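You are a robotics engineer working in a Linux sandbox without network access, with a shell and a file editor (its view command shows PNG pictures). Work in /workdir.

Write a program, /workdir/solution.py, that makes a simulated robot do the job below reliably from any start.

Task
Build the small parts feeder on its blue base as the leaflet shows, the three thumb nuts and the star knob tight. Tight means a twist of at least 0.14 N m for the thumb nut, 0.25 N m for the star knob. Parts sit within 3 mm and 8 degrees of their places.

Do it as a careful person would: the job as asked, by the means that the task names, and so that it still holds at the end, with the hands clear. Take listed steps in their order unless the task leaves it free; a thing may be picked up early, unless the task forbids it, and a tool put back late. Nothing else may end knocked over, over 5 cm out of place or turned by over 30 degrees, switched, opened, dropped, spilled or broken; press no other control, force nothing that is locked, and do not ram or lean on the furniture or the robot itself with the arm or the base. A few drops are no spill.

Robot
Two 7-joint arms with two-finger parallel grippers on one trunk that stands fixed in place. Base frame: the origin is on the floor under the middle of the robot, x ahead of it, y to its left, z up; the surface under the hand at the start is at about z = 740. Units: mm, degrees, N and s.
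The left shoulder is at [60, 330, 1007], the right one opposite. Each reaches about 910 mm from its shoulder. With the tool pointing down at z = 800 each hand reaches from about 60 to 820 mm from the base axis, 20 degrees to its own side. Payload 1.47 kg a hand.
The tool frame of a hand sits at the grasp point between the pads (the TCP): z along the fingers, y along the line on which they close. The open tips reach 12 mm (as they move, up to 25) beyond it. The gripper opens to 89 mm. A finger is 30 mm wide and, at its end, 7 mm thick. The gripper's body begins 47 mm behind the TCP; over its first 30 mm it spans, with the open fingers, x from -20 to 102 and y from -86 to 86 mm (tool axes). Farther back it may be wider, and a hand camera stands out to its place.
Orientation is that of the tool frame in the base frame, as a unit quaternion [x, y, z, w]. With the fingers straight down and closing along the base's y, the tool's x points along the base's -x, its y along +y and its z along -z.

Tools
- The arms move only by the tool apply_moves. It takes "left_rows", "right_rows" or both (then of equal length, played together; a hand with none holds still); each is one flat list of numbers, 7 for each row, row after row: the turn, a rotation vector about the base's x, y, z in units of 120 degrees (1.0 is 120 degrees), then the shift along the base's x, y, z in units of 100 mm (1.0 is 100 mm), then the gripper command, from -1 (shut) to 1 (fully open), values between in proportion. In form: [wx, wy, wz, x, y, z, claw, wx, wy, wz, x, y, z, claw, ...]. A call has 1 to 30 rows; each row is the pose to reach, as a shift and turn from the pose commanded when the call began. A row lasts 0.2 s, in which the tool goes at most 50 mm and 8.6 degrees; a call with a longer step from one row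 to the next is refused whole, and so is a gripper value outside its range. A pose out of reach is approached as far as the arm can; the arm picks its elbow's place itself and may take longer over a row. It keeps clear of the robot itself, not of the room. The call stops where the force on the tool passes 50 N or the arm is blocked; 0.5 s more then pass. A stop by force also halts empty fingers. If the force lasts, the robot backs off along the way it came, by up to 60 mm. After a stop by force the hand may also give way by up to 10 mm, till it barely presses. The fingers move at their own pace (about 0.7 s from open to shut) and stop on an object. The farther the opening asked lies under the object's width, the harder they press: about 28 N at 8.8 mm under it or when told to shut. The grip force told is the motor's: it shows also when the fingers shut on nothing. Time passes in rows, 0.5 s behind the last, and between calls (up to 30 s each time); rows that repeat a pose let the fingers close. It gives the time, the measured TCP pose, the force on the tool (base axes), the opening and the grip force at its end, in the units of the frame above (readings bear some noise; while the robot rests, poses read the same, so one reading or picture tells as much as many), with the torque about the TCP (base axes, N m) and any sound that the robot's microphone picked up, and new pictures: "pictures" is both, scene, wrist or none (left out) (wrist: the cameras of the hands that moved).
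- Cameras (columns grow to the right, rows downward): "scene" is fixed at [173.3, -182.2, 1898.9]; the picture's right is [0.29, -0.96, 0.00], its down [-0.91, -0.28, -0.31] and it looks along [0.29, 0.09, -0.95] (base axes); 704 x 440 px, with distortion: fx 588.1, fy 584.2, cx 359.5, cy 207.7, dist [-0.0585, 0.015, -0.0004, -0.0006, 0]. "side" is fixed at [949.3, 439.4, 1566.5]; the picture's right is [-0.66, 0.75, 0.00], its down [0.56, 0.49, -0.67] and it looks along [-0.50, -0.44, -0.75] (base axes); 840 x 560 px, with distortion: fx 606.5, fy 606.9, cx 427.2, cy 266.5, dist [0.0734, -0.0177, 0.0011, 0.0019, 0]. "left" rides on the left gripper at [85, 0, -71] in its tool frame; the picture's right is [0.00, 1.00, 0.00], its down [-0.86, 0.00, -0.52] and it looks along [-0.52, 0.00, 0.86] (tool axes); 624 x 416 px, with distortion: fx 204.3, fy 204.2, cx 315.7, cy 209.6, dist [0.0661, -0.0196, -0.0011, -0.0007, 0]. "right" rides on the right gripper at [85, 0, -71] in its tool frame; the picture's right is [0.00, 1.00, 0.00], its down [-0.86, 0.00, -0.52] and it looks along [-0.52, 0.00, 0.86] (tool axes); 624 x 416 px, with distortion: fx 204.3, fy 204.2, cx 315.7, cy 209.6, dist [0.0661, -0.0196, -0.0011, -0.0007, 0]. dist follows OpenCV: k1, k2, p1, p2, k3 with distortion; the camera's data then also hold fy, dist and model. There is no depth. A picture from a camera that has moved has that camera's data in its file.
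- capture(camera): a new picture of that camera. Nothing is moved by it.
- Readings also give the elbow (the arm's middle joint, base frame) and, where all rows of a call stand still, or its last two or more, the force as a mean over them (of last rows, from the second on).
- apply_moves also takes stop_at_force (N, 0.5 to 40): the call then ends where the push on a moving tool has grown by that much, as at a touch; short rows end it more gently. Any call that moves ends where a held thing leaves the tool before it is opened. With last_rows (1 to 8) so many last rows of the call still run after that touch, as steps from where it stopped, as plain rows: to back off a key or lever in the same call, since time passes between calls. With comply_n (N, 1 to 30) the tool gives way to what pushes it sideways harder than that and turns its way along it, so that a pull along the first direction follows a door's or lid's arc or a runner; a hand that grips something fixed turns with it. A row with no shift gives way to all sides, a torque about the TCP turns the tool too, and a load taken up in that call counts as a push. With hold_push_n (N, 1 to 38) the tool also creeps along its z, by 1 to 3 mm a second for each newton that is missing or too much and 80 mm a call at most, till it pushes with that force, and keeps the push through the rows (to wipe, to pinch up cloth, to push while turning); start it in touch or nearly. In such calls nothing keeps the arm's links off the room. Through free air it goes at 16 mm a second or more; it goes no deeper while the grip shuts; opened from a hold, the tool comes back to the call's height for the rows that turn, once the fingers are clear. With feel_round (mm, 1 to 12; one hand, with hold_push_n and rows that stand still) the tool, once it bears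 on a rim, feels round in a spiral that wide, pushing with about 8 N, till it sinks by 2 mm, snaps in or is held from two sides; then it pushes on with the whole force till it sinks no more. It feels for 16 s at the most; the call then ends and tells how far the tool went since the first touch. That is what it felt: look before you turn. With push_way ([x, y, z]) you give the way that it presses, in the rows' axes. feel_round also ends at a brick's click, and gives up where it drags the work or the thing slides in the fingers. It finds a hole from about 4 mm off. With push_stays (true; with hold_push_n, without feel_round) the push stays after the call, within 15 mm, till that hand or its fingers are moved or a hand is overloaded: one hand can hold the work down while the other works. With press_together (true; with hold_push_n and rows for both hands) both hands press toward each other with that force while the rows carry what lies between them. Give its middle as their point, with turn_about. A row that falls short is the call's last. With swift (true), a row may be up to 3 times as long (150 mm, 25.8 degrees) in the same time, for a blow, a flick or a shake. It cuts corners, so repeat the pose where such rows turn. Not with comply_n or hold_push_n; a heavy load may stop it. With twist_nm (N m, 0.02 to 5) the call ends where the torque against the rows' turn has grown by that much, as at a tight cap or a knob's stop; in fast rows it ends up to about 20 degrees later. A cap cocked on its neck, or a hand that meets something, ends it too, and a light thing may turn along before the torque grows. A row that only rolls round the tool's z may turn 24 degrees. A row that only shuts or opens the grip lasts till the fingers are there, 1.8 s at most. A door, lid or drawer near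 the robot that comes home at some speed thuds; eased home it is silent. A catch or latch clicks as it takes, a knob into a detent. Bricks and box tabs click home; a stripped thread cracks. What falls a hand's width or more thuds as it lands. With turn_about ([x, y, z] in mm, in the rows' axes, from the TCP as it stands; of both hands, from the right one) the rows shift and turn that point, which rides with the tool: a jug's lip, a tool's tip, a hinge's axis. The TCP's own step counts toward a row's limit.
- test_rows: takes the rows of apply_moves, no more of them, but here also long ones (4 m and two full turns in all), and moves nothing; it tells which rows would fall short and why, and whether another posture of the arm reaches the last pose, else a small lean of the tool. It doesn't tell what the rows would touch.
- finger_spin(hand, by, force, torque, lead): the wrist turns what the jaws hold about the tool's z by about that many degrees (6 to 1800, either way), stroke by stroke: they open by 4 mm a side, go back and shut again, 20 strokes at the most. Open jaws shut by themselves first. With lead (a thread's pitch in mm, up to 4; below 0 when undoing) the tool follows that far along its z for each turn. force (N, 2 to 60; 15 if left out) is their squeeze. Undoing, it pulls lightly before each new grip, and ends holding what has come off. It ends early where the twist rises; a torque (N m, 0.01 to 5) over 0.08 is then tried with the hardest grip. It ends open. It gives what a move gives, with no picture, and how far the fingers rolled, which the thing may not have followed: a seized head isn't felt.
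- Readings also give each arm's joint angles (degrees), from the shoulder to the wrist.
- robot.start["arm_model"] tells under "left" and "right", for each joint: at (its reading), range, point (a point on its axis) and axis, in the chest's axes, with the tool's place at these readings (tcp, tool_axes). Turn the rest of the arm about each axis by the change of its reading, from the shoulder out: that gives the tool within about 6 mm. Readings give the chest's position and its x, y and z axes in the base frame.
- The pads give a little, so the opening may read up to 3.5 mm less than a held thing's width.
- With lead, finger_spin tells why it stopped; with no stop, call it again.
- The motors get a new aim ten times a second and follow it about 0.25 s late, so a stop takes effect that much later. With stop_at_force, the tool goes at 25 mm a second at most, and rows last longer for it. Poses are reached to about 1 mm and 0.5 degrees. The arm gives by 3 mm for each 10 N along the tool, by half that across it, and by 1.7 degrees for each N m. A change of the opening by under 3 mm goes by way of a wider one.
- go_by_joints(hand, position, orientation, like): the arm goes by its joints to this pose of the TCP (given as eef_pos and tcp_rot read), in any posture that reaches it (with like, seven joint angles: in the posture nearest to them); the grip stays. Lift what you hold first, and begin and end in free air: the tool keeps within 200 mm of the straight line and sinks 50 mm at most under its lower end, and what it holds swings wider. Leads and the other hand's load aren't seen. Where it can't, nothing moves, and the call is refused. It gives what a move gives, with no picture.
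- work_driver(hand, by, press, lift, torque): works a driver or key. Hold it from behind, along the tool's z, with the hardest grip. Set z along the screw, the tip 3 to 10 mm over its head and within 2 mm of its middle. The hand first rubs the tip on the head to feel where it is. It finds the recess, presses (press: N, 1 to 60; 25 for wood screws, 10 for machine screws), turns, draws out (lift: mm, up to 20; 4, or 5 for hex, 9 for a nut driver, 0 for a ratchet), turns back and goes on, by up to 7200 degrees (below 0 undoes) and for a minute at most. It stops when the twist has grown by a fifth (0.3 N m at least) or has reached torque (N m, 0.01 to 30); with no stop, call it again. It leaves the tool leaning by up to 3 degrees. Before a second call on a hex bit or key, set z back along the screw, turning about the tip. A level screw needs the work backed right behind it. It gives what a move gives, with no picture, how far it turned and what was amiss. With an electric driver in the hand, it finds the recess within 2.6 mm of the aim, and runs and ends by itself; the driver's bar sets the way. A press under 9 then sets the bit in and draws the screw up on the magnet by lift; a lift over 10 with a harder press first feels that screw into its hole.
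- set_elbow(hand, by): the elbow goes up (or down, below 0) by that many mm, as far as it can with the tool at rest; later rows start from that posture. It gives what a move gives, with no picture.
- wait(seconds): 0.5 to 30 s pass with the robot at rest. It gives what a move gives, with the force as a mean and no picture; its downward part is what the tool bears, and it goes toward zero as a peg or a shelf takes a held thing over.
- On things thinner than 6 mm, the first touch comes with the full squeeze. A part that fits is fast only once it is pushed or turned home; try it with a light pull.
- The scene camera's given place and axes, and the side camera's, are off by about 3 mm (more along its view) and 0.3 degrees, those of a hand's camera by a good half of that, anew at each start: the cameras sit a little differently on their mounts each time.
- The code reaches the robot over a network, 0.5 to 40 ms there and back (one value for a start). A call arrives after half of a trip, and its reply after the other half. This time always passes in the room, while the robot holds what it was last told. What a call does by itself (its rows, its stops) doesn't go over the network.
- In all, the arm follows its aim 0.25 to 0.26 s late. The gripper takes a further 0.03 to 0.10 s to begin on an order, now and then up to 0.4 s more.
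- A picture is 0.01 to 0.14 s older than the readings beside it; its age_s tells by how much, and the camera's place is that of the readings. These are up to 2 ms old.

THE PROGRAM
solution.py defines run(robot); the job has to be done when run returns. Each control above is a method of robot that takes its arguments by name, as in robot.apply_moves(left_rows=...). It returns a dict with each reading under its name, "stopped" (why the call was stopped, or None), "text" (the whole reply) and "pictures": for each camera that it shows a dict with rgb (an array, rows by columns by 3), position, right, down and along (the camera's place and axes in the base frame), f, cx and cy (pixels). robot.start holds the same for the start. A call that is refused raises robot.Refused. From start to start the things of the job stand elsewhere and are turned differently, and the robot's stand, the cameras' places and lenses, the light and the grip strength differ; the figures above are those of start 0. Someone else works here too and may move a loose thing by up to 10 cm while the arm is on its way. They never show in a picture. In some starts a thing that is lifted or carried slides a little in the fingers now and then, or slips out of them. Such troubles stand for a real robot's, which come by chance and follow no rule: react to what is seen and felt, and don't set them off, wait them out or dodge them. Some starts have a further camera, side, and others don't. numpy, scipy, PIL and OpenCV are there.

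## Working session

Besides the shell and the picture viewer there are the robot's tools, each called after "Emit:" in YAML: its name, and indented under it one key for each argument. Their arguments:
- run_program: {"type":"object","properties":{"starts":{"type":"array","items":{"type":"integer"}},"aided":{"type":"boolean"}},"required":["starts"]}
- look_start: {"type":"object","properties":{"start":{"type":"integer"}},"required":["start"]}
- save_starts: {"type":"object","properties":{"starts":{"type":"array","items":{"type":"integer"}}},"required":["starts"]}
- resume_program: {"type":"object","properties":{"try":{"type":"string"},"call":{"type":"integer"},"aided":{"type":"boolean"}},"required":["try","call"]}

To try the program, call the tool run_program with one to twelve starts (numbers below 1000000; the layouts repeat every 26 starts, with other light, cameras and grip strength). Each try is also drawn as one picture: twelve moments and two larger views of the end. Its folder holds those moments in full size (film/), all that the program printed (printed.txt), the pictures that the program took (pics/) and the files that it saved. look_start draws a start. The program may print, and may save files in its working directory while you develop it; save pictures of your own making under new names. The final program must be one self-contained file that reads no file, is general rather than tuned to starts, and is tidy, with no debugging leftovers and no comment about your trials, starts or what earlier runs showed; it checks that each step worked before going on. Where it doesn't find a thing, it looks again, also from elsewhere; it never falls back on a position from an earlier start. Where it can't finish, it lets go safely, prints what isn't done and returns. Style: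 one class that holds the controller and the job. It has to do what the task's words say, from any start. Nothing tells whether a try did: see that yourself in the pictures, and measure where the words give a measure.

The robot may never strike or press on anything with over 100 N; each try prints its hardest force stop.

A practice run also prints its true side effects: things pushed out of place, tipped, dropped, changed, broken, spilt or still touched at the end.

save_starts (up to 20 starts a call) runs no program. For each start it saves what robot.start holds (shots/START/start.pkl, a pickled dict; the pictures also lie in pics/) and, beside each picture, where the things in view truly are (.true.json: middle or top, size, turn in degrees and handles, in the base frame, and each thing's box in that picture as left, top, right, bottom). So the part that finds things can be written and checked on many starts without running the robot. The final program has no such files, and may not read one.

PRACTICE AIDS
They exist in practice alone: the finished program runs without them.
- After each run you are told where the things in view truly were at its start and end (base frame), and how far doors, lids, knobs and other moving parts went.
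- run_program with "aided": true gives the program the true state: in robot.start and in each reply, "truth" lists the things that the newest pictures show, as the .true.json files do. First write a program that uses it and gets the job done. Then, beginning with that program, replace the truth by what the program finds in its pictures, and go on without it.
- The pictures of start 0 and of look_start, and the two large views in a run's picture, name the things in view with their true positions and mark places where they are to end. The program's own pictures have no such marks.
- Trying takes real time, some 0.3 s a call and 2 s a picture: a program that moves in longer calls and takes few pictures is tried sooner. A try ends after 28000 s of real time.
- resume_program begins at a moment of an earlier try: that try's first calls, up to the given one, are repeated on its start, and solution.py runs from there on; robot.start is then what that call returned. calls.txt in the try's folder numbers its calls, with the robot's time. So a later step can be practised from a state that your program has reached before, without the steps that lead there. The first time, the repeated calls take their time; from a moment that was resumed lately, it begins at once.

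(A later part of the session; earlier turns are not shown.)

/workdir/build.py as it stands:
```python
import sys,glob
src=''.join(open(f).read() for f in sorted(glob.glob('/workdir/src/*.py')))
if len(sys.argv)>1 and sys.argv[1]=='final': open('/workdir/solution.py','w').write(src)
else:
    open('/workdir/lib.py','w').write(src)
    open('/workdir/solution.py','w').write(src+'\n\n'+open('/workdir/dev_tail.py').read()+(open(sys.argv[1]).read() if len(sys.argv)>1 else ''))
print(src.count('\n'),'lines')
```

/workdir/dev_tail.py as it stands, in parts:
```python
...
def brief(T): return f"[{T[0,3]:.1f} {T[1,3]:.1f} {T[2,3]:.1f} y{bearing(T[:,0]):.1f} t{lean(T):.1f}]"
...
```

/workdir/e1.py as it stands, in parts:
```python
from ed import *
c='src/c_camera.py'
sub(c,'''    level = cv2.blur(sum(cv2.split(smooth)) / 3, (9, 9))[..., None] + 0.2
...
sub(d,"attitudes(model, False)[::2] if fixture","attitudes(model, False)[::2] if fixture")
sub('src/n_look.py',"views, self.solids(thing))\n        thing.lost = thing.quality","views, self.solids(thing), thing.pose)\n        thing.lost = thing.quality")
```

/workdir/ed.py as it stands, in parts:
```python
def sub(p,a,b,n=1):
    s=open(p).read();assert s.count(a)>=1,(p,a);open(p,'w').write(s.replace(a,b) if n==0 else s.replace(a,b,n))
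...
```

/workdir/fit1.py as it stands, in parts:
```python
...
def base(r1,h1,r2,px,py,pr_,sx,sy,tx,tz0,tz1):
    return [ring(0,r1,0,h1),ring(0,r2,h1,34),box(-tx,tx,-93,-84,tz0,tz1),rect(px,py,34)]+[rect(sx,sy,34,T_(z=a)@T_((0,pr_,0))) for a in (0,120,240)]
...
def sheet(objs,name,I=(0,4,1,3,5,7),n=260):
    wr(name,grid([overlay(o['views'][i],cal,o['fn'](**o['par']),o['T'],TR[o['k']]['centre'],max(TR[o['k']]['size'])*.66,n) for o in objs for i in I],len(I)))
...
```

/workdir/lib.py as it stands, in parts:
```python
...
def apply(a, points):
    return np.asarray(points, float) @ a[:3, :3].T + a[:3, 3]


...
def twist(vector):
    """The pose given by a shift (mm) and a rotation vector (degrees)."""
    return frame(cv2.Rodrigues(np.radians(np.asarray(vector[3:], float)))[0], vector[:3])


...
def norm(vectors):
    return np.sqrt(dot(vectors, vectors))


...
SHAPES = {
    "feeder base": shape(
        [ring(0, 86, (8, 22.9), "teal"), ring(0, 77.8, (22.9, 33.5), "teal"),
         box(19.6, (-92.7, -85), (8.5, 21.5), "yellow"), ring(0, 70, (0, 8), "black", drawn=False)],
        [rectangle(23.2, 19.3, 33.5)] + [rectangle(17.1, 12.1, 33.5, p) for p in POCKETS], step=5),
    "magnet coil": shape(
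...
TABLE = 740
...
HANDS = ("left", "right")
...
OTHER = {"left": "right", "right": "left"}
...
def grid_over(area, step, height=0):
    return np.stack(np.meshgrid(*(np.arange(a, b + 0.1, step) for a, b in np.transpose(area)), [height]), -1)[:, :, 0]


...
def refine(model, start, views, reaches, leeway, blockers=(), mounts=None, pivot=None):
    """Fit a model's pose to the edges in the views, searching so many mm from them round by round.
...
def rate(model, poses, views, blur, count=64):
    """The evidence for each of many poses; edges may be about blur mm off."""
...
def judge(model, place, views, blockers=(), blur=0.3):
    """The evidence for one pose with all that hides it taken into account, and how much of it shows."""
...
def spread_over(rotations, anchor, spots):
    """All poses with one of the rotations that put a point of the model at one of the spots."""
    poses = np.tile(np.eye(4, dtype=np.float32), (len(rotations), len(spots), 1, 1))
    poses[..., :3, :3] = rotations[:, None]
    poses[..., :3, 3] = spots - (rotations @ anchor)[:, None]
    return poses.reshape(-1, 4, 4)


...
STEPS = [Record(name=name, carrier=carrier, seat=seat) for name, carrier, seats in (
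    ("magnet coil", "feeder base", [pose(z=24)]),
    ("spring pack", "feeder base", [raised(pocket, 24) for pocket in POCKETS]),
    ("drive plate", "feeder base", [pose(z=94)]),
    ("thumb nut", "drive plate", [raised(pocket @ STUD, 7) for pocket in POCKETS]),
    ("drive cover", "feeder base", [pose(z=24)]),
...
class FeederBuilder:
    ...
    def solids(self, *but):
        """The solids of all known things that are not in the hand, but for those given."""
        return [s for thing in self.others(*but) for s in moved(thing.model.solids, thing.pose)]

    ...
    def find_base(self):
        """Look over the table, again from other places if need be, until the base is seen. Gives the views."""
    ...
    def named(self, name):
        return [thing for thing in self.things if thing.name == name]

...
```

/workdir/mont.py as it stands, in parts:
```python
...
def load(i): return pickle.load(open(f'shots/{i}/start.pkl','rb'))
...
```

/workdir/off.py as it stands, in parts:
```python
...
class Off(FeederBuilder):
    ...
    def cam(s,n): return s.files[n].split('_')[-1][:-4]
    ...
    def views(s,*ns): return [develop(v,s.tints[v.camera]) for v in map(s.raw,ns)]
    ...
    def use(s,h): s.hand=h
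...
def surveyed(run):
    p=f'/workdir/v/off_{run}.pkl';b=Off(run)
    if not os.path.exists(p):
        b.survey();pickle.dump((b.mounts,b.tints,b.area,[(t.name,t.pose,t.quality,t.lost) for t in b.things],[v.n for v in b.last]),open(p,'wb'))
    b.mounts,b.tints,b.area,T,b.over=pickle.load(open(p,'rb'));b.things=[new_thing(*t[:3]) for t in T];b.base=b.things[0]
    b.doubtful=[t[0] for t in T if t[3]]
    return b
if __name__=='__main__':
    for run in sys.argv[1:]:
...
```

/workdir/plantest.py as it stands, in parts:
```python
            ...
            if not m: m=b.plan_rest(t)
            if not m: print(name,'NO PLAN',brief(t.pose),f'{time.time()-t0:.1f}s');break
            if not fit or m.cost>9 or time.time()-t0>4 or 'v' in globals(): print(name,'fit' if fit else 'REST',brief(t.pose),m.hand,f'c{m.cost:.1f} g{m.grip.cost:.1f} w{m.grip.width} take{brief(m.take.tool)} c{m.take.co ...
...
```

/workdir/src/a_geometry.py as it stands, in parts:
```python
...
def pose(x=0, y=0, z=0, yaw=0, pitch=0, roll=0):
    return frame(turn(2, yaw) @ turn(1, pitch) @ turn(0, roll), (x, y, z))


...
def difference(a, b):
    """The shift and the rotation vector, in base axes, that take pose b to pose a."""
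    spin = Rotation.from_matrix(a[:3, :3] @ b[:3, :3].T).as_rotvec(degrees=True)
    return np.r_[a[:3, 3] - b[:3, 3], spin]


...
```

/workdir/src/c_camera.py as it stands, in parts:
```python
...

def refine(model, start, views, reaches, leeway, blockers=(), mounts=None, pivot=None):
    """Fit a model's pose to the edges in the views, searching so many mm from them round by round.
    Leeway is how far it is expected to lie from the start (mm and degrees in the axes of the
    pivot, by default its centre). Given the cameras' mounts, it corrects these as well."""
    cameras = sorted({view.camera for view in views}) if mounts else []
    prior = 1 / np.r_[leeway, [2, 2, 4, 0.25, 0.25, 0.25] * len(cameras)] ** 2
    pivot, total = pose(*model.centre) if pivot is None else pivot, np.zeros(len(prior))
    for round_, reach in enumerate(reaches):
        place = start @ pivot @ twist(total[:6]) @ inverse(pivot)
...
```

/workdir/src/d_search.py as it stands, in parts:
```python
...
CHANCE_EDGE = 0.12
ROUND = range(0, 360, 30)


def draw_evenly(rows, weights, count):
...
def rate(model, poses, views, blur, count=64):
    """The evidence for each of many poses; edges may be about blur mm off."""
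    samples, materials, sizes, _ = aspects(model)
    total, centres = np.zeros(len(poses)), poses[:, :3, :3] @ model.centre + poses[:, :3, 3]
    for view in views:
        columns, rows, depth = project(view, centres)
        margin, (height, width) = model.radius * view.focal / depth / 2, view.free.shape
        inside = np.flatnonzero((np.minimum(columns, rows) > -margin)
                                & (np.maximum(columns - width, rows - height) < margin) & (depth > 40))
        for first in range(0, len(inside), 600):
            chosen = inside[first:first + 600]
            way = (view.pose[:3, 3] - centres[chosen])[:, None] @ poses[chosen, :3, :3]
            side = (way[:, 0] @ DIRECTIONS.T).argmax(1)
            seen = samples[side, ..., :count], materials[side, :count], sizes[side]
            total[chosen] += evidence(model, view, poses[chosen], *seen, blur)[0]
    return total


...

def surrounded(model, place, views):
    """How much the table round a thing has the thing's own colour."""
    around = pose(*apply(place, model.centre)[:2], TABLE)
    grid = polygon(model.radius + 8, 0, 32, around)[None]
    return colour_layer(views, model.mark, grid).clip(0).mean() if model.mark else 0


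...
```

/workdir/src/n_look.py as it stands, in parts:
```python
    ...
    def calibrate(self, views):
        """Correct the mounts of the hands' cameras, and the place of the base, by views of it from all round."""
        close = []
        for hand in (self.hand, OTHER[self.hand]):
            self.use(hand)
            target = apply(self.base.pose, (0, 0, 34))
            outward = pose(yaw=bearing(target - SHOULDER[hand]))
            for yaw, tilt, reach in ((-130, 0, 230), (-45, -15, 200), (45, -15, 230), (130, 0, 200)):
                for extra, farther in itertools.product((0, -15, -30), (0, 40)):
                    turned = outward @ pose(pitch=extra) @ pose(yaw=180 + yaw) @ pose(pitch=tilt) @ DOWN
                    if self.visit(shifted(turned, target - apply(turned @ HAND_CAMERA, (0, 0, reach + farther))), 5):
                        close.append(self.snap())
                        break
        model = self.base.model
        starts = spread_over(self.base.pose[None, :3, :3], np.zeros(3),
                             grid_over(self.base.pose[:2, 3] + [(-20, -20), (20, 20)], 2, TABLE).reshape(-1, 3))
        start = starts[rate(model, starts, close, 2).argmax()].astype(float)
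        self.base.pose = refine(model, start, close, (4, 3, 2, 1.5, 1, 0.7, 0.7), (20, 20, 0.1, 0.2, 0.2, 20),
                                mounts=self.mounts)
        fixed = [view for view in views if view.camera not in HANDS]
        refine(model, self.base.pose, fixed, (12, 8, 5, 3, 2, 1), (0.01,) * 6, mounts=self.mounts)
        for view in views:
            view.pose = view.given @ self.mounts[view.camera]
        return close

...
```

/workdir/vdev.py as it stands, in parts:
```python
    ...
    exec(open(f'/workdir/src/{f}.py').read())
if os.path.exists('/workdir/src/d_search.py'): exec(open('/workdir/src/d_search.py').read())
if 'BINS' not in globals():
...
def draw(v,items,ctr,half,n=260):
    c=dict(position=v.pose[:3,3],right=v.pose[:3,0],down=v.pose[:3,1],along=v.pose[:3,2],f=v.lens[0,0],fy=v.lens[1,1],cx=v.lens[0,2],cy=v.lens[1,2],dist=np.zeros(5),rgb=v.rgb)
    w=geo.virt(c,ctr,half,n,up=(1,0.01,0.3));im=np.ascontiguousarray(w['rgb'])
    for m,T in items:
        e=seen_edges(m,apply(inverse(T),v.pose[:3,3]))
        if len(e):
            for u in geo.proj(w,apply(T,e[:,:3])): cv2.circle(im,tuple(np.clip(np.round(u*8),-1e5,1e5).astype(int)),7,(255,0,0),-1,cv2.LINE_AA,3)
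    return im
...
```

View /workdir/v/a1.png

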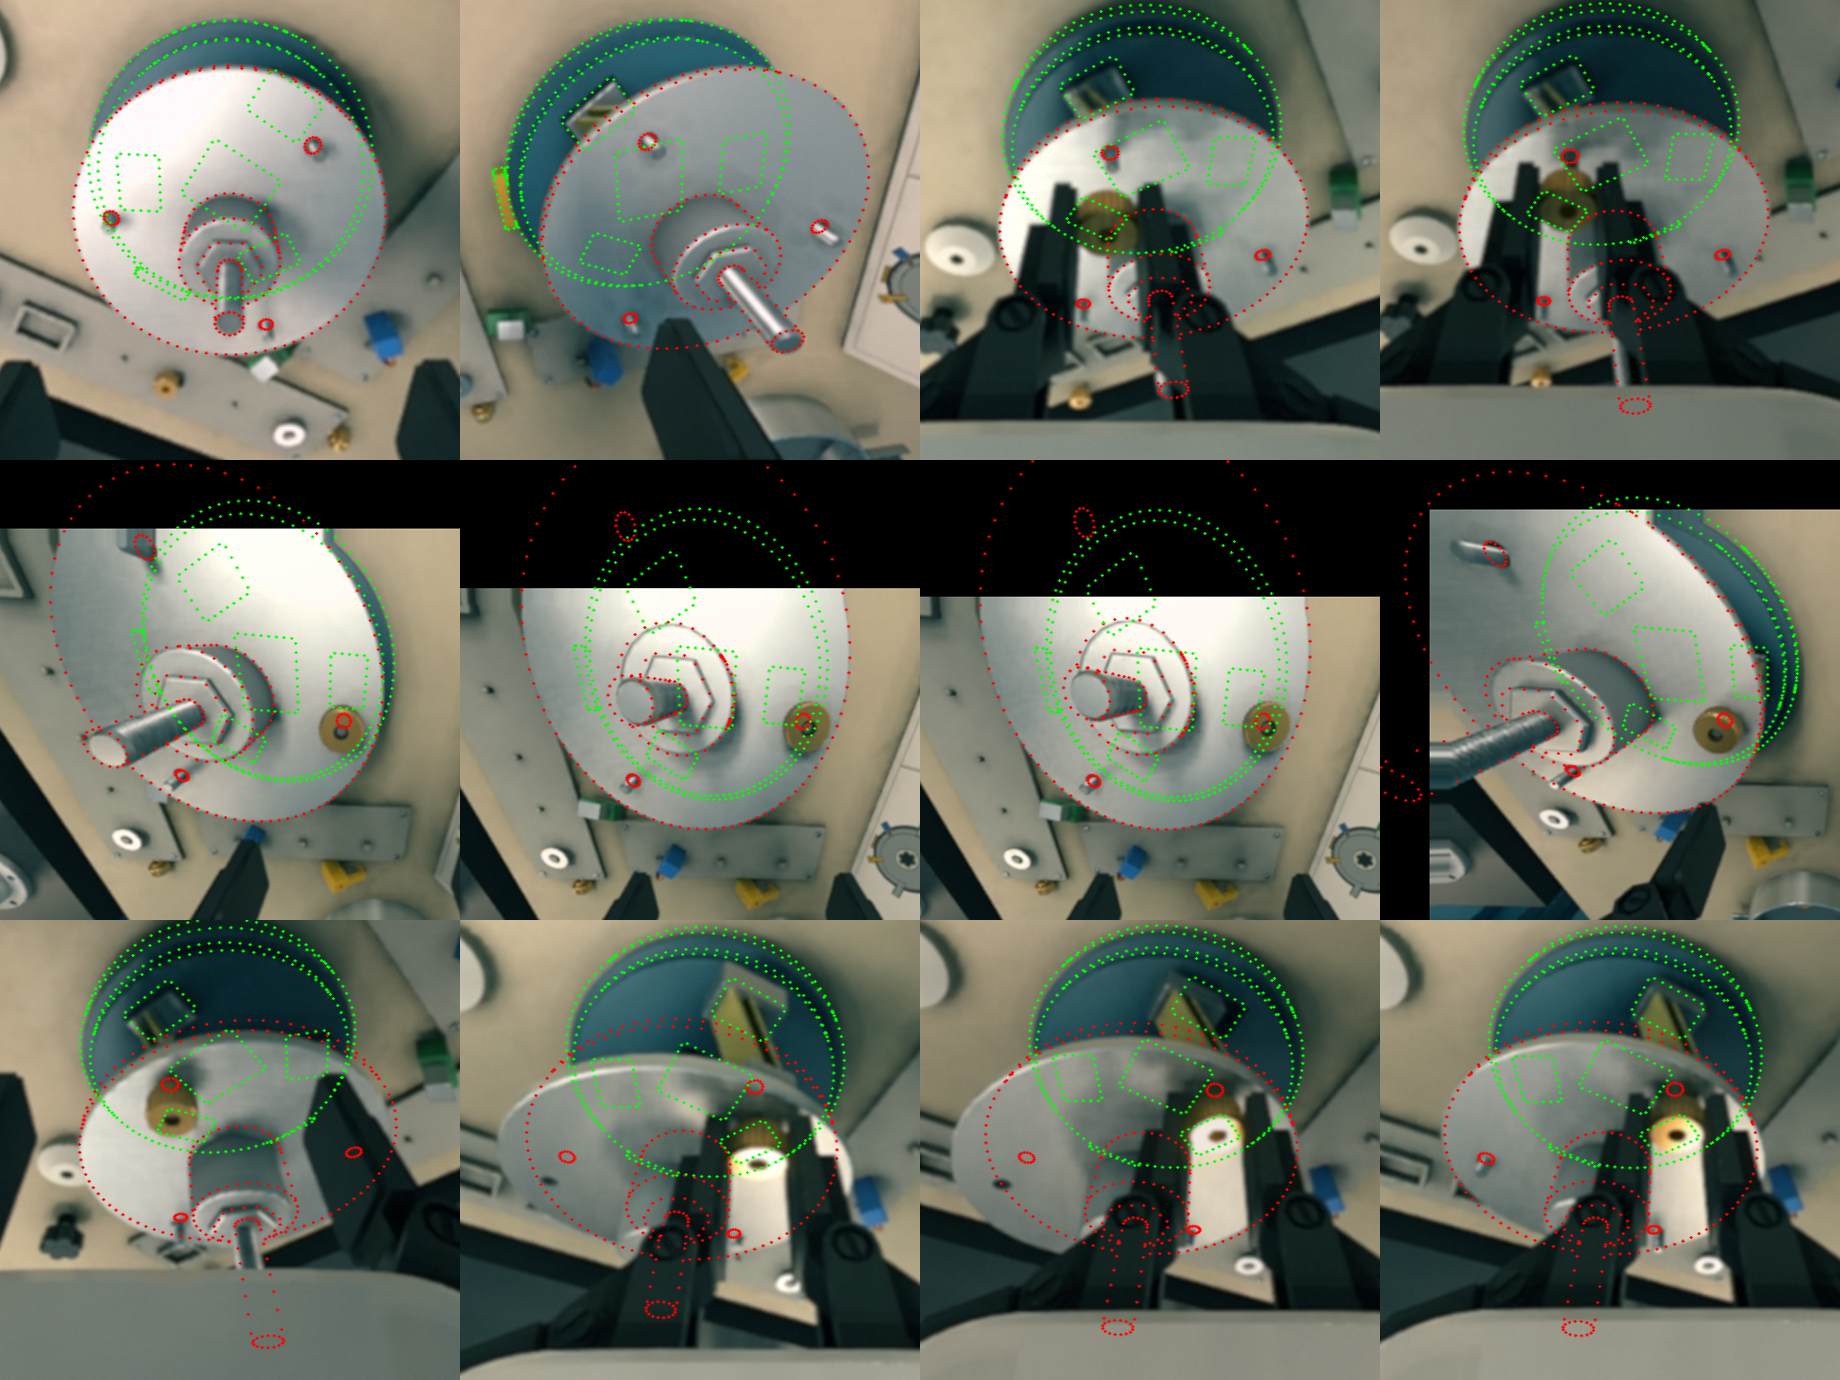

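Emit:
save_starts:
  starts: [121,107]

```text
shots/121: start.pkl, pics/000_scene.true.json, pics/000_right.true.json, pics/000_left.true.json, pics/000_side.true.json
shots/107: start.pkl, pics/000_scene.true.json, pics/000_right.true.json, pics/000_left.true.json, pics/000_side.true.json
```

```bash
cd /workdir; export OMP_NUM_THREADS=1 OPENBLAS_NUM_THREADS=1; grep -n "def difference" -A6 src/a_geometry.py; python3 -c "
import json
for t in json.load(open('shots/121/pics/000_scene.true.json')):
    print(t) if 'base' in str(t)[:40] else 0
" | cut -c1-400; ls runs/023_start121/pics | grep png | awk -F_ '$1<90' | tr '\n' ' '; cat > a3.py <<'E'
from off import *
b=surveyed('023_start121')
for st in STEPS[:5]:
    t=[t for t in b.named(st.name) if t.step is None][0]
    t.pose=b.named(st.carrier)[0].pose@st.seat;t.step=st
plate=b.named('drive plate')[0]
V=b.views(513,516,594,597,600,603,607)
m=dict(b.mounts)
for k in range(2):
    fp=refine(plate.model,plate.pose,V,(4,3,2,1.5,1,.7,.7),(3,3,.1,.2,.2,3),b.solids(plate),mounts=m)
    print(brief(fp),{c:difference(x,np.eye(4)).round(2) for c,x in m.items()},m['left'][:3,3])
ns=[n for n in b.order if 17<n<54 and b.cam(n) in HANDS];V=b.views(*ns)
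sheet([draw(v,[(b.base.model,b.base.pose)],b.base.pose[:3,3],110,460) for v in V],'a1',4,[(v.n,v.camera) for v in V])
E
QUIET=1 python3 a3.py
```

```text
60:def difference(a, b):
61-    """The shift and the rotation vector, in base axes, that take pose b to pose a."""
62-    spin = Rotation.from_matrix(a[:3, :3] @ b[:3, :3].T).as_rotvec(degrees=True)
63-    return np.r_[a[:3, 3] - b[:3, 3], spin]
64-
65-
66-def dot(a, b):
000_left.png 000_right.png 000_scene.png 000_side.png 005_right.png 008_right.png 013_left.png 016_left.png 019_scene.png 020_side.png 025_left.png 028_left.png 032_left.png 035_left.png 042_right.png 045_right.png 049_right.png 052_right.png 056_right.png 059_right.png 063_right.png 066_right.png 071_left.png 074_left.png 078_left.png 081_left.png 084_scene.png 085_side.png 089_right.png [468.6 -90.5 834.0 y-92.5 t0.1] {'scene': array([ 0.36, -0.43, -4.6 ,  0.21,  0.1 ,  0.02]), 'right': array([ 1.2 , -0.26, -0.41,  0.16, -0.04,  0.09]), 'left': array([-0.81, -0.52, -8.29,  0.08, -0.13, -0.14]), 'side': array([ 0.03, -0.36,  1.1 , -0.02,  0.03,  0.03])} [-0.81 -0.52 -8.29]
[468.5 -90.4 834.0 y-92.5 t0.1] {'scene': array([ 0.36, -0.43, -4.6 ,  0.21,  0.1 ,  0.02]), 'right': array([ 1.49, -0.17, -0.49,  0.18, -0.13,  0.05]), 'left': array([-1.3 , -0.54, -8.52,  0.08,  0.03, -0.14]), 'side': array([ 0.03, -0.36,  1.1 , -0.02,  0.03,  0.03])} [-1.3  -0.54 -8.52]
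```

View /workdir/v/a1.png

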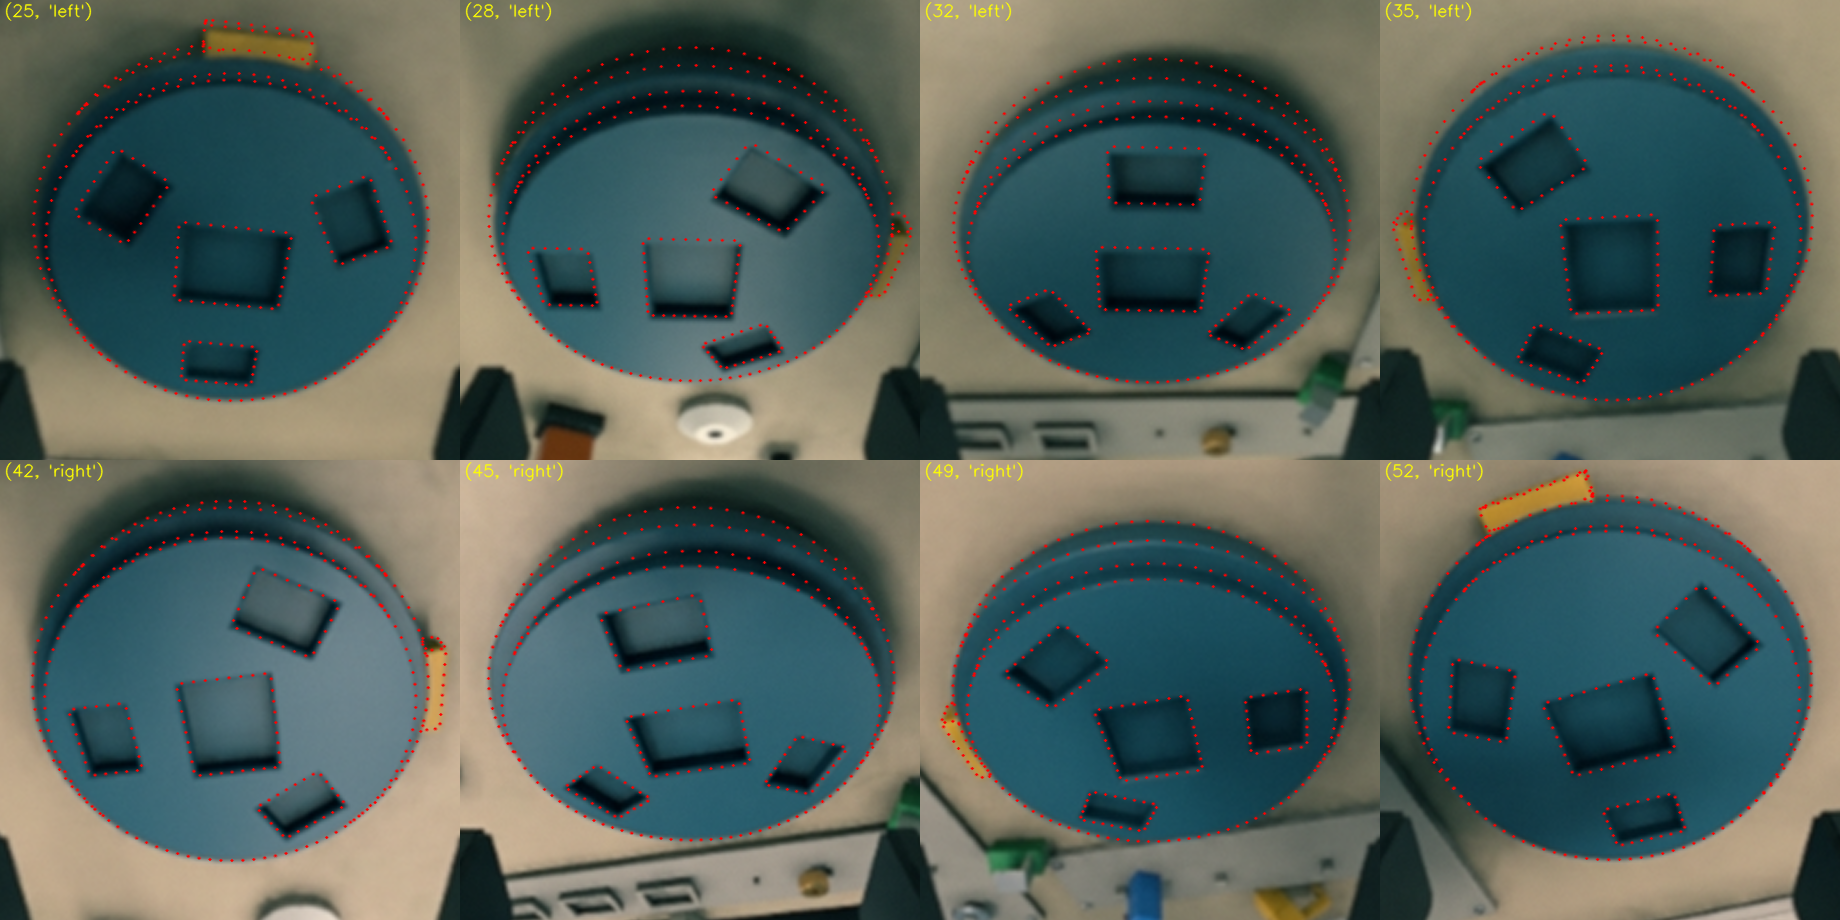

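```bash
cd /workdir; export OMP_NUM_THREADS=1 OPENBLAS_NUM_THREADS=1; ls runs | grep -E "^0(19|2)" | tr '\n' ' '; cat > a4.py <<'E'
from off import *
def calviews(run):
    p=f'/workdir/v/cal_{run}.pkl';b=Off(run)
    if not os.path.exists(p):
        b.use(OTHER[b.hand]);b.find_base();ns=[]
        for hand in (b.hand,OTHER[b.hand]):
            for k in range(4):
                if b.cam(b.order[b.at])==hand: ns.append(b.order[b.at]);b.at+=1
        pickle.dump((b.tints,b.base.pose,ns),open(p,'wb'))
    b.tints,P,ns=pickle.load(open(p,'rb'))
    return b,P,b.views(*ns)
def remount(V,m):
    for v in V: v.pose=v.given@m[v.camera]
LW=(20,20,.1,.2,.2,20)
if __name__=='__main__':
  for run in sys.argv[1:]:
    b,P,close=calviews(run);model=SHAPES['feeder base']
    starts=spread_over(P[None,:3,:3],np.zeros(3),grid_over(P[:2,3]+[(-20,-20),(20,20)],2,TABLE).reshape(-1,3))
    start=starts[rate(model,starts,close,2).argmax()].astype(float)
    def rep(tag,P,m):
        print(run[-9:],tag,brief(P),*[f"{h[0]} {difference(m[h],np.eye(4)).round(1)[:3]} q{np.divide(*judge(model,P,[v for v in close if v.camera==h])):.2f}" for h in HANDS],flush=True)
    m={h:np.eye(4) for h in HANDS};rep('old',refine(model,start,close,(4,3,2,1.5,1,.7,.7),LW,mounts=m),m)
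    t0=time.time();m={}
    for h in HANDS:
        own=[v for v in close if v.camera==h];fits=[]
        for z in range(-12,13,4):
            mm={h:pose(z=z)};remount(own,mm)
            f=refine(model,start,own,(4,3,2,1.5,1,.7),LW,mounts=mm);fits.append((judge(model,f,own)[0],mm[h]))
        m[h]=max(fits,key=lambda f:f[0])[1]
    remount(close,m)
    rep('new',refine(model,start,close,(4,3,2,1.5,1,.7,.7),LW,mounts=m),m)
    print('   tints',*[b.tints[h].round() for h in HANDS],f'{time.time()-t0:.1f}s')
E
QUIET=1 python3 a4.py $(ls runs | grep ^023) > o1.txt 2>&1 & QUIET=1 python3 a4.py $(ls runs | grep ^022) > o2.txt 2>&1; wait; cat o1.txt o2.txt
```

```text
019_start52 019_start54 019_start55 019_start61 019_start62 019_start69 019_start71 019_start74 020_start57 020_start58 020_start60 020_start63 020_start67 020_start70 020_start72 020_start77 021_start53 021_start56 021_start59 021_start64 021_start65 021_start86 021_start93 021_start96 022_start104 022_start106 022_start110 022_start114 022_start119 022_start123 022_start125 022_start127 023_start105 023_start107 023_start109 023_start113 023_start118 023_start121 023_start126 023_start128 _start105 old [488.1 -160.9 740.0 y87.4 t0.3] l [-0.3  0.6  1.4] q1.92 r [3.  0.1 2.9] q1.96
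_start105 new [488.2 -161.0 740.0 y87.5 t0.3] l [-0.8  0.7  1.4] q1.92 r [3.  0.2 3.1] q1.96
   tints [176. 171. 144.] [165. 161. 134.] 0.4s
_start107 old [522.9 -12.8 740.0 y-93.5 t0.2] l [0.2 0.7 2.3] q1.98 r [ 0.4 -1.3 -1.8] q1.97
_start107 new [522.9 -12.8 740.0 y-93.6 t0.2] l [0.2 0.6 2.4] q1.98 r [ 0.8 -1.3 -1.8] q1.97
   tints [250. 252. 236.] [156. 157. 140.] 0.4s
_start109 old [500.2 -110.7 740.0 y-89.6 t0.1] l [-1.8 -1.4 -0.6] q1.95 r [ 0.1  0.2 -1.1] q1.99
_start109 new [500.2 -110.7 740.0 y-89.5 t0.1] l [-2.1 -1.6 -0.5] q1.95 r [ 0.   0.1 -1. ] q1.99
   tints [177. 159. 130.] [154. 148. 123.] 0.4s
_start113 old [468.8 -71.8 740.0 y-88.9 t0.1] l [-0.1  1.6 -0.2] q1.98 r [ 0.8  0.9 -4.5] q1.93
_start113 new [468.8 -71.7 740.0 y-89.0 t0.1] l [-0.   1.7 -0.2] q1.97 r [ 1.   1.  -4.5] q1.94
   tints [172. 166. 143.] [168. 164. 142.] 0.4s
_start118 old [460.0 -30.1 740.0 y-90.0 t0.0] l [-1.6  1.  -0.8] q1.86 r [-1.  -1.1  0.4] q1.81
_start118 new [460.0 -30.1 740.0 y-90.0 t0.0] l [-1.8  1.2 -0.8] q1.86 r [-1.1 -1.   0.4] q1.80
   tints [200. 192. 164.] [182. 177. 152.] 0.4s
_start121 old [468.6 -91.3 740.0 y-92.2 t0.2] l [-0.1  0.6 -5. ] q1.43 r [ 0.7 -0.9 -0.6] q1.97
_start121 new [468.5 -91.4 740.0 y-92.3 t0.1] l [-0.7 -0.7 -8.7] q1.99 r [ 0.7 -0.6 -0.6] q1.97
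   tints [172. 156. 126.] [181. 162. 135.] 0.4s
_start126 old [559.9 -79.8 740.0 y-89.9 t0.1] l [-0.4  2.5  3.1] q1.93 r [ 0.6 -1.1  1.1] q1.93
_start126 new [559.9 -79.8 740.0 y-89.9 t0.1] l [-0.7  2.9  3.2] q1.93 r [ 0.7 -1.1  1.2] q1.93
   tints [222. 214. 188.] [180. 174. 155.] 0.4s
_start128 old [407.8 -62.0 740.0 y2.9 t0.4] l [-1.5  2.5 -1.6] q1.93 r [ 0.2  1.4 -3.5] q1.94
_start128 new [407.8 -62.0 740.0 y2.8 t0.4] l [-1.6  2.6 -1.6] q1.93 r [ 0.4  1.5 -3.5] q1.94
   tints [163. 159. 136.] [184. 182. 155.] 0.4s
_start104 old [532.0 -64.2 740.0 y3.2 t0.1] l [ 1.1 -0.9 -1.5] q1.94 r [-0.  -0.7 -0.4] q1.98
_start104 new [532.0 -64.2 740.0 y3.2 t0.1] l [ 1.1 -1.  -1.5] q1.94 r [-0.1 -0.8 -0.4] q1.98
   tints [190. 182. 156.] [181. 180. 157.] 0.4s
_start106 old [460.0 -79.9 740.0 y-90.1 t0.1] l [0.2 2.1 0.5] q1.98 r [-0.4  1.2  2.1] q1.97
_start106 new [460.0 -79.9 740.0 y-90.1 t0.1] l [-0.1  2.1  0.5] q1.99 r [-0.4  1.3  2. ] q1.97
   tints [163. 176. 162.] [166. 177. 164.] 0.4s
_start110 old [503.5 -130.6 739.9 y-89.4 t0.1] l [-1.4  0.9 -1. ] q1.94 r [-0.4  2.1  0.7] q1.99
_start110 new [503.5 -130.6 740.0 y-89.4 t0.1] l [-1.8  1.2 -1.1] q1.94 r [-0.5  2.2  0.7] q1.99
   tints [206. 204. 182.] [170. 174. 158.] 0.4s
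_start114 old [474.6 -80.9 740.0 y-89.0 t0.2] l [0.4 1.1 4.3] q1.98 r [ 0.4  0.8 -1.8] q1.99
_start114 new [474.6 -80.9 740.0 y-89.1 t0.2] l [0.4 1.2 4.3] q1.99 r [ 0.3  0.7 -1.8] q1.99
   tints [162. 166. 148.] [150. 150. 131.] 0.4s
_start119 old [460.1 -129.5 740.0 y-90.1 t0.1] l [ 0.3  1.1 -1.7] q1.98 r [-0.6  0.5 -2. ] q1.94
_start119 new [460.1 -129.5 740.0 y-90.2 t0.1] l [ 0.5  1.2 -1.7] q1.99 r [-0.6  0.6 -2.1] q1.94
   tints [170. 172. 151.] [153. 167. 148.] 0.4s
_start123 old [668.3 -97.2 739.9 y-102.2 t0.0] l [ 0.8  2.1 -0.9] q1.94 r [ 0.3  0.2 -0.9] q1.93
_start123 new [668.3 -97.2 739.9 y-102.1 t0.0] l [ 0.8  2.4 -0.9] q1.95 r [ 0.1  0.1 -0.9] q1.94
   tints [199. 192. 172.] [176. 174. 154.] 0.4s
_start125 old [507.5 -52.9 740.0 y92.8 t0.1] l [-0.2  1.1 -1.3] q1.99 r [1.5 1.2 1.1] q1.97
_start125 new [507.5 -52.9 740.0 y92.8 t0.1] l [-0.3  1.1 -1.3] q1.99 r [1.5 1.2 1.1] q1.97
   tints [197. 188. 158.] [198. 184. 150.] 0.4s
_start127 old [560.0 20.1 740.0 y-90.0 t0.2] l [-0.7 -0.9  1.5] q1.98 r [ 0.4  2.5 -0.9] q1.99
_start127 new [560.0 20.1 740.0 y-89.9 t0.2] l [-1.  -1.   1.5] q1.98 r [ 0.1  2.6 -0.9] q2.00
   tints [164. 172. 156.] [132. 138. 124.] 0.4s
```

```bash
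cd /workdir; export OMP_NUM_THREADS=1 OPENBLAS_NUM_THREADS=1; cat ed.py; cat > e2.py <<'E'
from ed import *
sub('src/c_camera.py','''def refine(model, start, views''','''def remount(views, mounts):
    """Set the views' poses by the corrections of their cameras' mounts."""
    for view in views:
        view.pose = view.given @ mounts[view.camera]


def refine(model, start, views''')
sub('src/d_search.py','''def surrounded(model''','''def best_mount(model, place, views, camera):
    """The correction of a camera's mount at which its views best bear out a model that stands near a pose."""
    own, fits = [view for view in views if view.camera == camera], []
    for shift in itertools.product((0, -3, 3), (0, -3, 3), (0, -4, 4, -8, 8, -12, 12)):
        mounts = {camera: pose(*shift)}
        remount(own, mounts)
        fit = refine(model, place, own, (4, 3, 2, 1.5, 1, 0.7), STANDING, mounts=mounts)
        fits.append((judge(model, fit, own)[0] - 0.03 * norm(mounts[camera][:2, 3]), mounts[camera]))
    return max(fits, key=lambda pair: pair[0])[1]


def surrounded(model''')
sub('src/d_search.py','''ROUND = range(0, 360, 30)
''','''ROUND = range(0, 360, 30)
STANDING = (20, 20, 0.1, 0.2, 0.2, 20)
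''')
sub('src/n_look.py','''        self.base.pose = refine(model, start, close, (4, 3, 2, 1.5, 1, 0.7, 0.7), (20, 20, 0.1, 0.2, 0.2, 20),
                                mounts=self.mounts)
''','''        self.mounts.update({hand: best_mount(model, start, close, hand) for hand in HANDS})
        remount(close, self.mounts)
        self.base.pose = refine(model, start, close, (4, 3, 2, 1.5, 1, 0.7, 0.7), STANDING, mounts=self.mounts)
''')
sub('src/n_look.py','''        for view in views:
            view.pose = view.given @ self.mounts[view.camera]
        return close''','''        remount(views, self.mounts)
        return close''')
E
python3 e2.py; python3 build.py; cat > a5.py <<'E'
from a4 import *
rng=np.random.default_rng(int(sys.argv[1]))
for run in sys.argv[2:]:
    b,P,close=calviews(run);model=SHAPES['feeder base'];G=[v.given for v in close];ref=None;out=[]
    for k in range(4):
        E={h:twist(rng.normal(size=6)*(2,2,4,.2,.2,.2)*(k>0)) for h in HANDS}
        for v,g in zip(close,G): v.given=g@E[v.camera];v.pose=v.given
        starts=spread_over(P[None,:3,:3],np.zeros(3),grid_over(P[:2,3]+[(-20,-20),(20,20)],2,TABLE).reshape(-1,3))
        start=starts[rate(model,starts,close,2).argmax()].astype(float)
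        t0=time.time();m={h:best_mount(model,start,close,h) for h in HANDS};remount(close,m)
        f=refine(model,start,close,(4,3,2,1.5,1,.7,.7),LW,mounts=m);t=time.time()-t0
        tot={h:E[h]@m[h] for h in HANDS};ref=ref or tot
        out.append(' '.join(f"{norm(apply(tot[h],(0,0,110))-apply(ref[h],(0,0,110))):.1f}/q{np.divide(*judge(model,f,[v for v in close if v.camera==h])):.2f}" for h in HANDS))
    print(run[-3:],brief(f),*[difference(ref[h],np.eye(4)).round(1) for h in HANDS],' | '.join(out),f'{t:.1f}s',flush=True)
E
QUIET=1 python3 a5.py 1 $(ls runs | grep ^023) > o1.txt 2>&1 & QUIET=1 python3 a5.py 2 $(ls runs | grep ^022) > o2.txt 2>&1; wait; cat o1.txt o2.txt; cat replay.py
```

```text
def sub(p,a,b,n=1):
    s=open(p).read();assert s.count(a)>=1,(p,a);open(p,'w').write(s.replace(a,b) if n==0 else s.replace(a,b,n))
def between(p,a,b,new):
    s=open(p).read();i=s.index(a);j=s.index(b,i) if b else len(s);open(p,'w').write(s[:i]+new+s[j:])
2201 lines
105 [488.2 -161.0 740.0 y87.4 t0.3] [-0.7  0.8  1.4  0.1  0.4 -0.1] [ 3.1  0.   3.1  0.1  0.3 -0. ] 0.0/q1.92 0.0/q1.96 | 0.1/q1.93 0.1/q1.96 | 2.6/q1.26 3.1/q1.41 | 0.1/q1.93 0.4/q1.94 3.0s
107 [522.9 -12.8 740.0 y-93.4 t0.2] [ 0.2  0.5  2.4 -0.1  0.1  0.2] [ 0.8 -1.2 -1.8  0.  -0.3  0.2] 0.0/q1.98 0.0/q1.97 | 0.1/q1.98 0.1/q1.97 | 0.2/q1.98 0.1/q1.97 | 0.1/q1.98 0.2/q1.97 2.6s
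109 [500.2 -110.7 740.0 y-89.5 t0.1] [-2.  -1.4 -0.5 -0.1  0.1 -0.2] [ 0.1  0.2 -1.1 -0.2  0.  -0. ] 0.0/q1.95 0.0/q1.99 | 0.1/q1.95 0.1/q1.99 | 0.3/q1.95 0.0/q1.99 | 0.1/q1.96 0.1/q1.99 2.5s
113 [468.8 -71.7 740.0 y-88.9 t0.1] [ 0.2  1.7 -0.2  0.1 -0.1  0.1] [ 0.8  1.  -4.5  0.  -0.   0.2] 0.0/q1.97 0.0/q1.95 | 0.3/q1.98 0.1/q1.94 | 0.1/q1.97 0.0/q1.95 | 0.3/q1.97 0.2/q1.94 2.8s
118 [460.0 -30.1 740.0 y-89.8 t0.1] [-1.9  1.3 -0.8  0.   0.1  0.1] [-1.3 -1.   0.4  0.1  0.2 -0.1] 0.0/q1.85 0.0/q1.80 | 0.0/q1.85 0.1/q1.82 | 0.1/q1.86 0.2/q1.80 | 0.2/q1.86 0.0/q1.80 2.6s
121 [468.5 -91.4 740.0 y-92.2 t0.1] [-0.7 -0.7 -8.7 -0.  -0.1 -0.1] [ 0.7 -0.6 -0.6  0.2  0.1  0.1] 0.0/q1.99 0.0/q1.97 | 0.1/q1.99 0.1/q1.97 | 0.2/q1.99 0.2/q1.97 | 0.2/q1.99 0.1/q1.97 2.8s
126 [559.9 -79.8 740.0 y-89.9 t0.1] [-0.7  2.9  3.2  0.1  0.2 -0. ] [ 0.7 -1.1  1.2 -0.  -0.1 -0.1] 0.0/q1.93 0.0/q1.93 | 0.1/q1.93 0.2/q1.93 | 2.8/q1.30 3.5/q1.36 | 0.1/q1.93 0.1/q1.93 2.5s
128 [407.8 -62.0 740.0 y2.8 t0.4] [-1.8  2.6 -1.6 -0.1  0.   0.1] [ 0.4  1.4 -3.5  0.1 -0.1  0.1] 0.0/q1.93 0.0/q1.94 | 0.1/q1.93 0.1/q1.94 | 0.1/q1.93 0.3/q1.94 | 0.1/q1.93 0.2/q1.94 2.8s
104 [532.0 -64.2 740.0 y3.0 t0.1] [ 1.1 -1.  -1.5 -0.1  0.1 -0. ] [-0.1 -0.7 -0.4 -0.1  0.   0.1] 0.0/q1.94 0.0/q1.98 | 0.1/q1.94 0.0/q1.98 | 0.1/q1.94 0.1/q1.98 | 0.1/q1.94 0.1/q1.98 3.1s
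106 [460.1 -79.9 740.0 y-90.0 t0.1] [ 0.1  2.1  0.5 -0.1  0.1  0. ] [-0.3  1.3  2.   0.1 -0.   0.2] 0.0/q1.99 0.0/q1.97 | 0.2/q1.99 0.2/q1.97 | 0.1/q1.99 0.1/q1.97 | 0.4/q1.99 0.1/q1.97 2.8s
110 [503.5 -130.6 739.9 y-89.4 t0.1] [-1.8  1.2 -1.1  0.1  0.3 -0.1] [-0.5  2.2  0.7  0.   0.1  0.1] 0.0/q1.94 0.0/q1.99 | 0.1/q1.94 0.2/q1.99 | 0.3/q1.94 0.1/q1.99 | 0.2/q1.94 0.0/q1.99 2.7s
114 [474.6 -80.9 740.0 y-89.2 t0.2] [0.3 1.3 4.3 0.1 0.  0.1] [ 0.4  0.8 -1.8 -0.2  0.1  0.2] 0.0/q1.99 0.0/q1.99 | 0.2/q1.99 0.1/q1.99 | 0.0/q1.99 0.3/q2.00 | 0.1/q1.99 0.2/q1.99 2.9s
119 [460.0 -129.5 740.0 y-90.1 t0.1] [ 0.7  1.3 -1.7  0.  -0.1  0.1] [-0.4  0.6 -2.1  0.1 -0.1  0.1] 0.0/q1.99 0.0/q1.95 | 0.1/q1.99 0.0/q1.94 | 0.4/q1.98 0.1/q1.94 | 0.2/q1.99 0.1/q1.94 2.6s
123 [668.3 -97.2 739.9 y-102.2 t0.0] [ 0.8  2.4 -0.9  0.2  0.  -0.2] [ 0.1  0.2 -0.9 -0.1  0.1  0.1] 0.0/q1.95 0.0/q1.93 | 0.2/q1.95 0.3/q1.93 | 0.1/q1.95 0.2/q1.93 | 0.3/q1.95 0.2/q1.93 2.8s
125 [507.5 -52.9 740.0 y92.8 t0.1] [-0.2  1.  -1.3 -0.1  0.   0.1] [ 1.6  1.4  1.  -0.1  0.1  0. ] 0.0/q1.98 0.0/q1.97 | 0.1/q1.98 0.1/q1.97 | 0.0/q1.99 0.1/q1.97 | 0.0/q1.99 0.1/q1.97 2.8s
127 [560.0 20.1 740.0 y-89.8 t0.2] [-1.  -1.   1.5  0.   0.2 -0. ] [ 0.1  2.6 -0.9 -0.1  0.3  0.1] 0.0/q1.98 0.0/q2.00 | 0.2/q1.98 0.1/q2.00 | 0.1/q1.98 0.1/q2.00 | 0.1/q1.98 0.2/q2.00 2.8s
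# replay.py RUN: feeds logged replies to the current program until its calls differ
from lg import *
L=load(sys.argv[1])
class Stop(BaseException): pass
class Rb:
    class Refused(Exception): pass
    i=0
    def __getattr__(s,n):
        def f(**k):
            e=L[s.i]
            same=e['n']==n and set(k)==set(e['k']) and all(k[a]==e['k'][a] if isinstance(k[a],str) else np.shape(k[a])==np.shape(e['k'][a]) and np.allclose(k[a],e['k'][a],atol=0.05 if 'rows' not in a else 5e-4) for a in k)
            if not same:
                if n=='go_by_joints' and s.__dict__.setdefault('ref',{}).setdefault(s.i,0)<3 and f'#{s.i} REFUSED' in T: s.ref[s.i]+=1; raise s.Refused('x')
                print('differs at',s.i,'of',len(L),n,str(k)[:200],e['n'],str(e['k'])[:200]);raise Stop
            s.i+=1;r=dict(e['r'])
            if n=='capture': r['pictures']={k['camera']:dict(e['pic'],rgb=rgb(e))}
            return r
        return f
T=open(f'runs/{sys.argv[1]}/trace.txt').read()
j=caps(L)[0]
r=Rb();st=L[j]['state']
k=j-3;r.i=k+1
r.start=dict(L[k]['r'],pictures={c:0 for c in st['mounts']})
b=FeederBuilder(r);b.aim['left']=PARK['left']
try: b.build()
except Stop: pass
```

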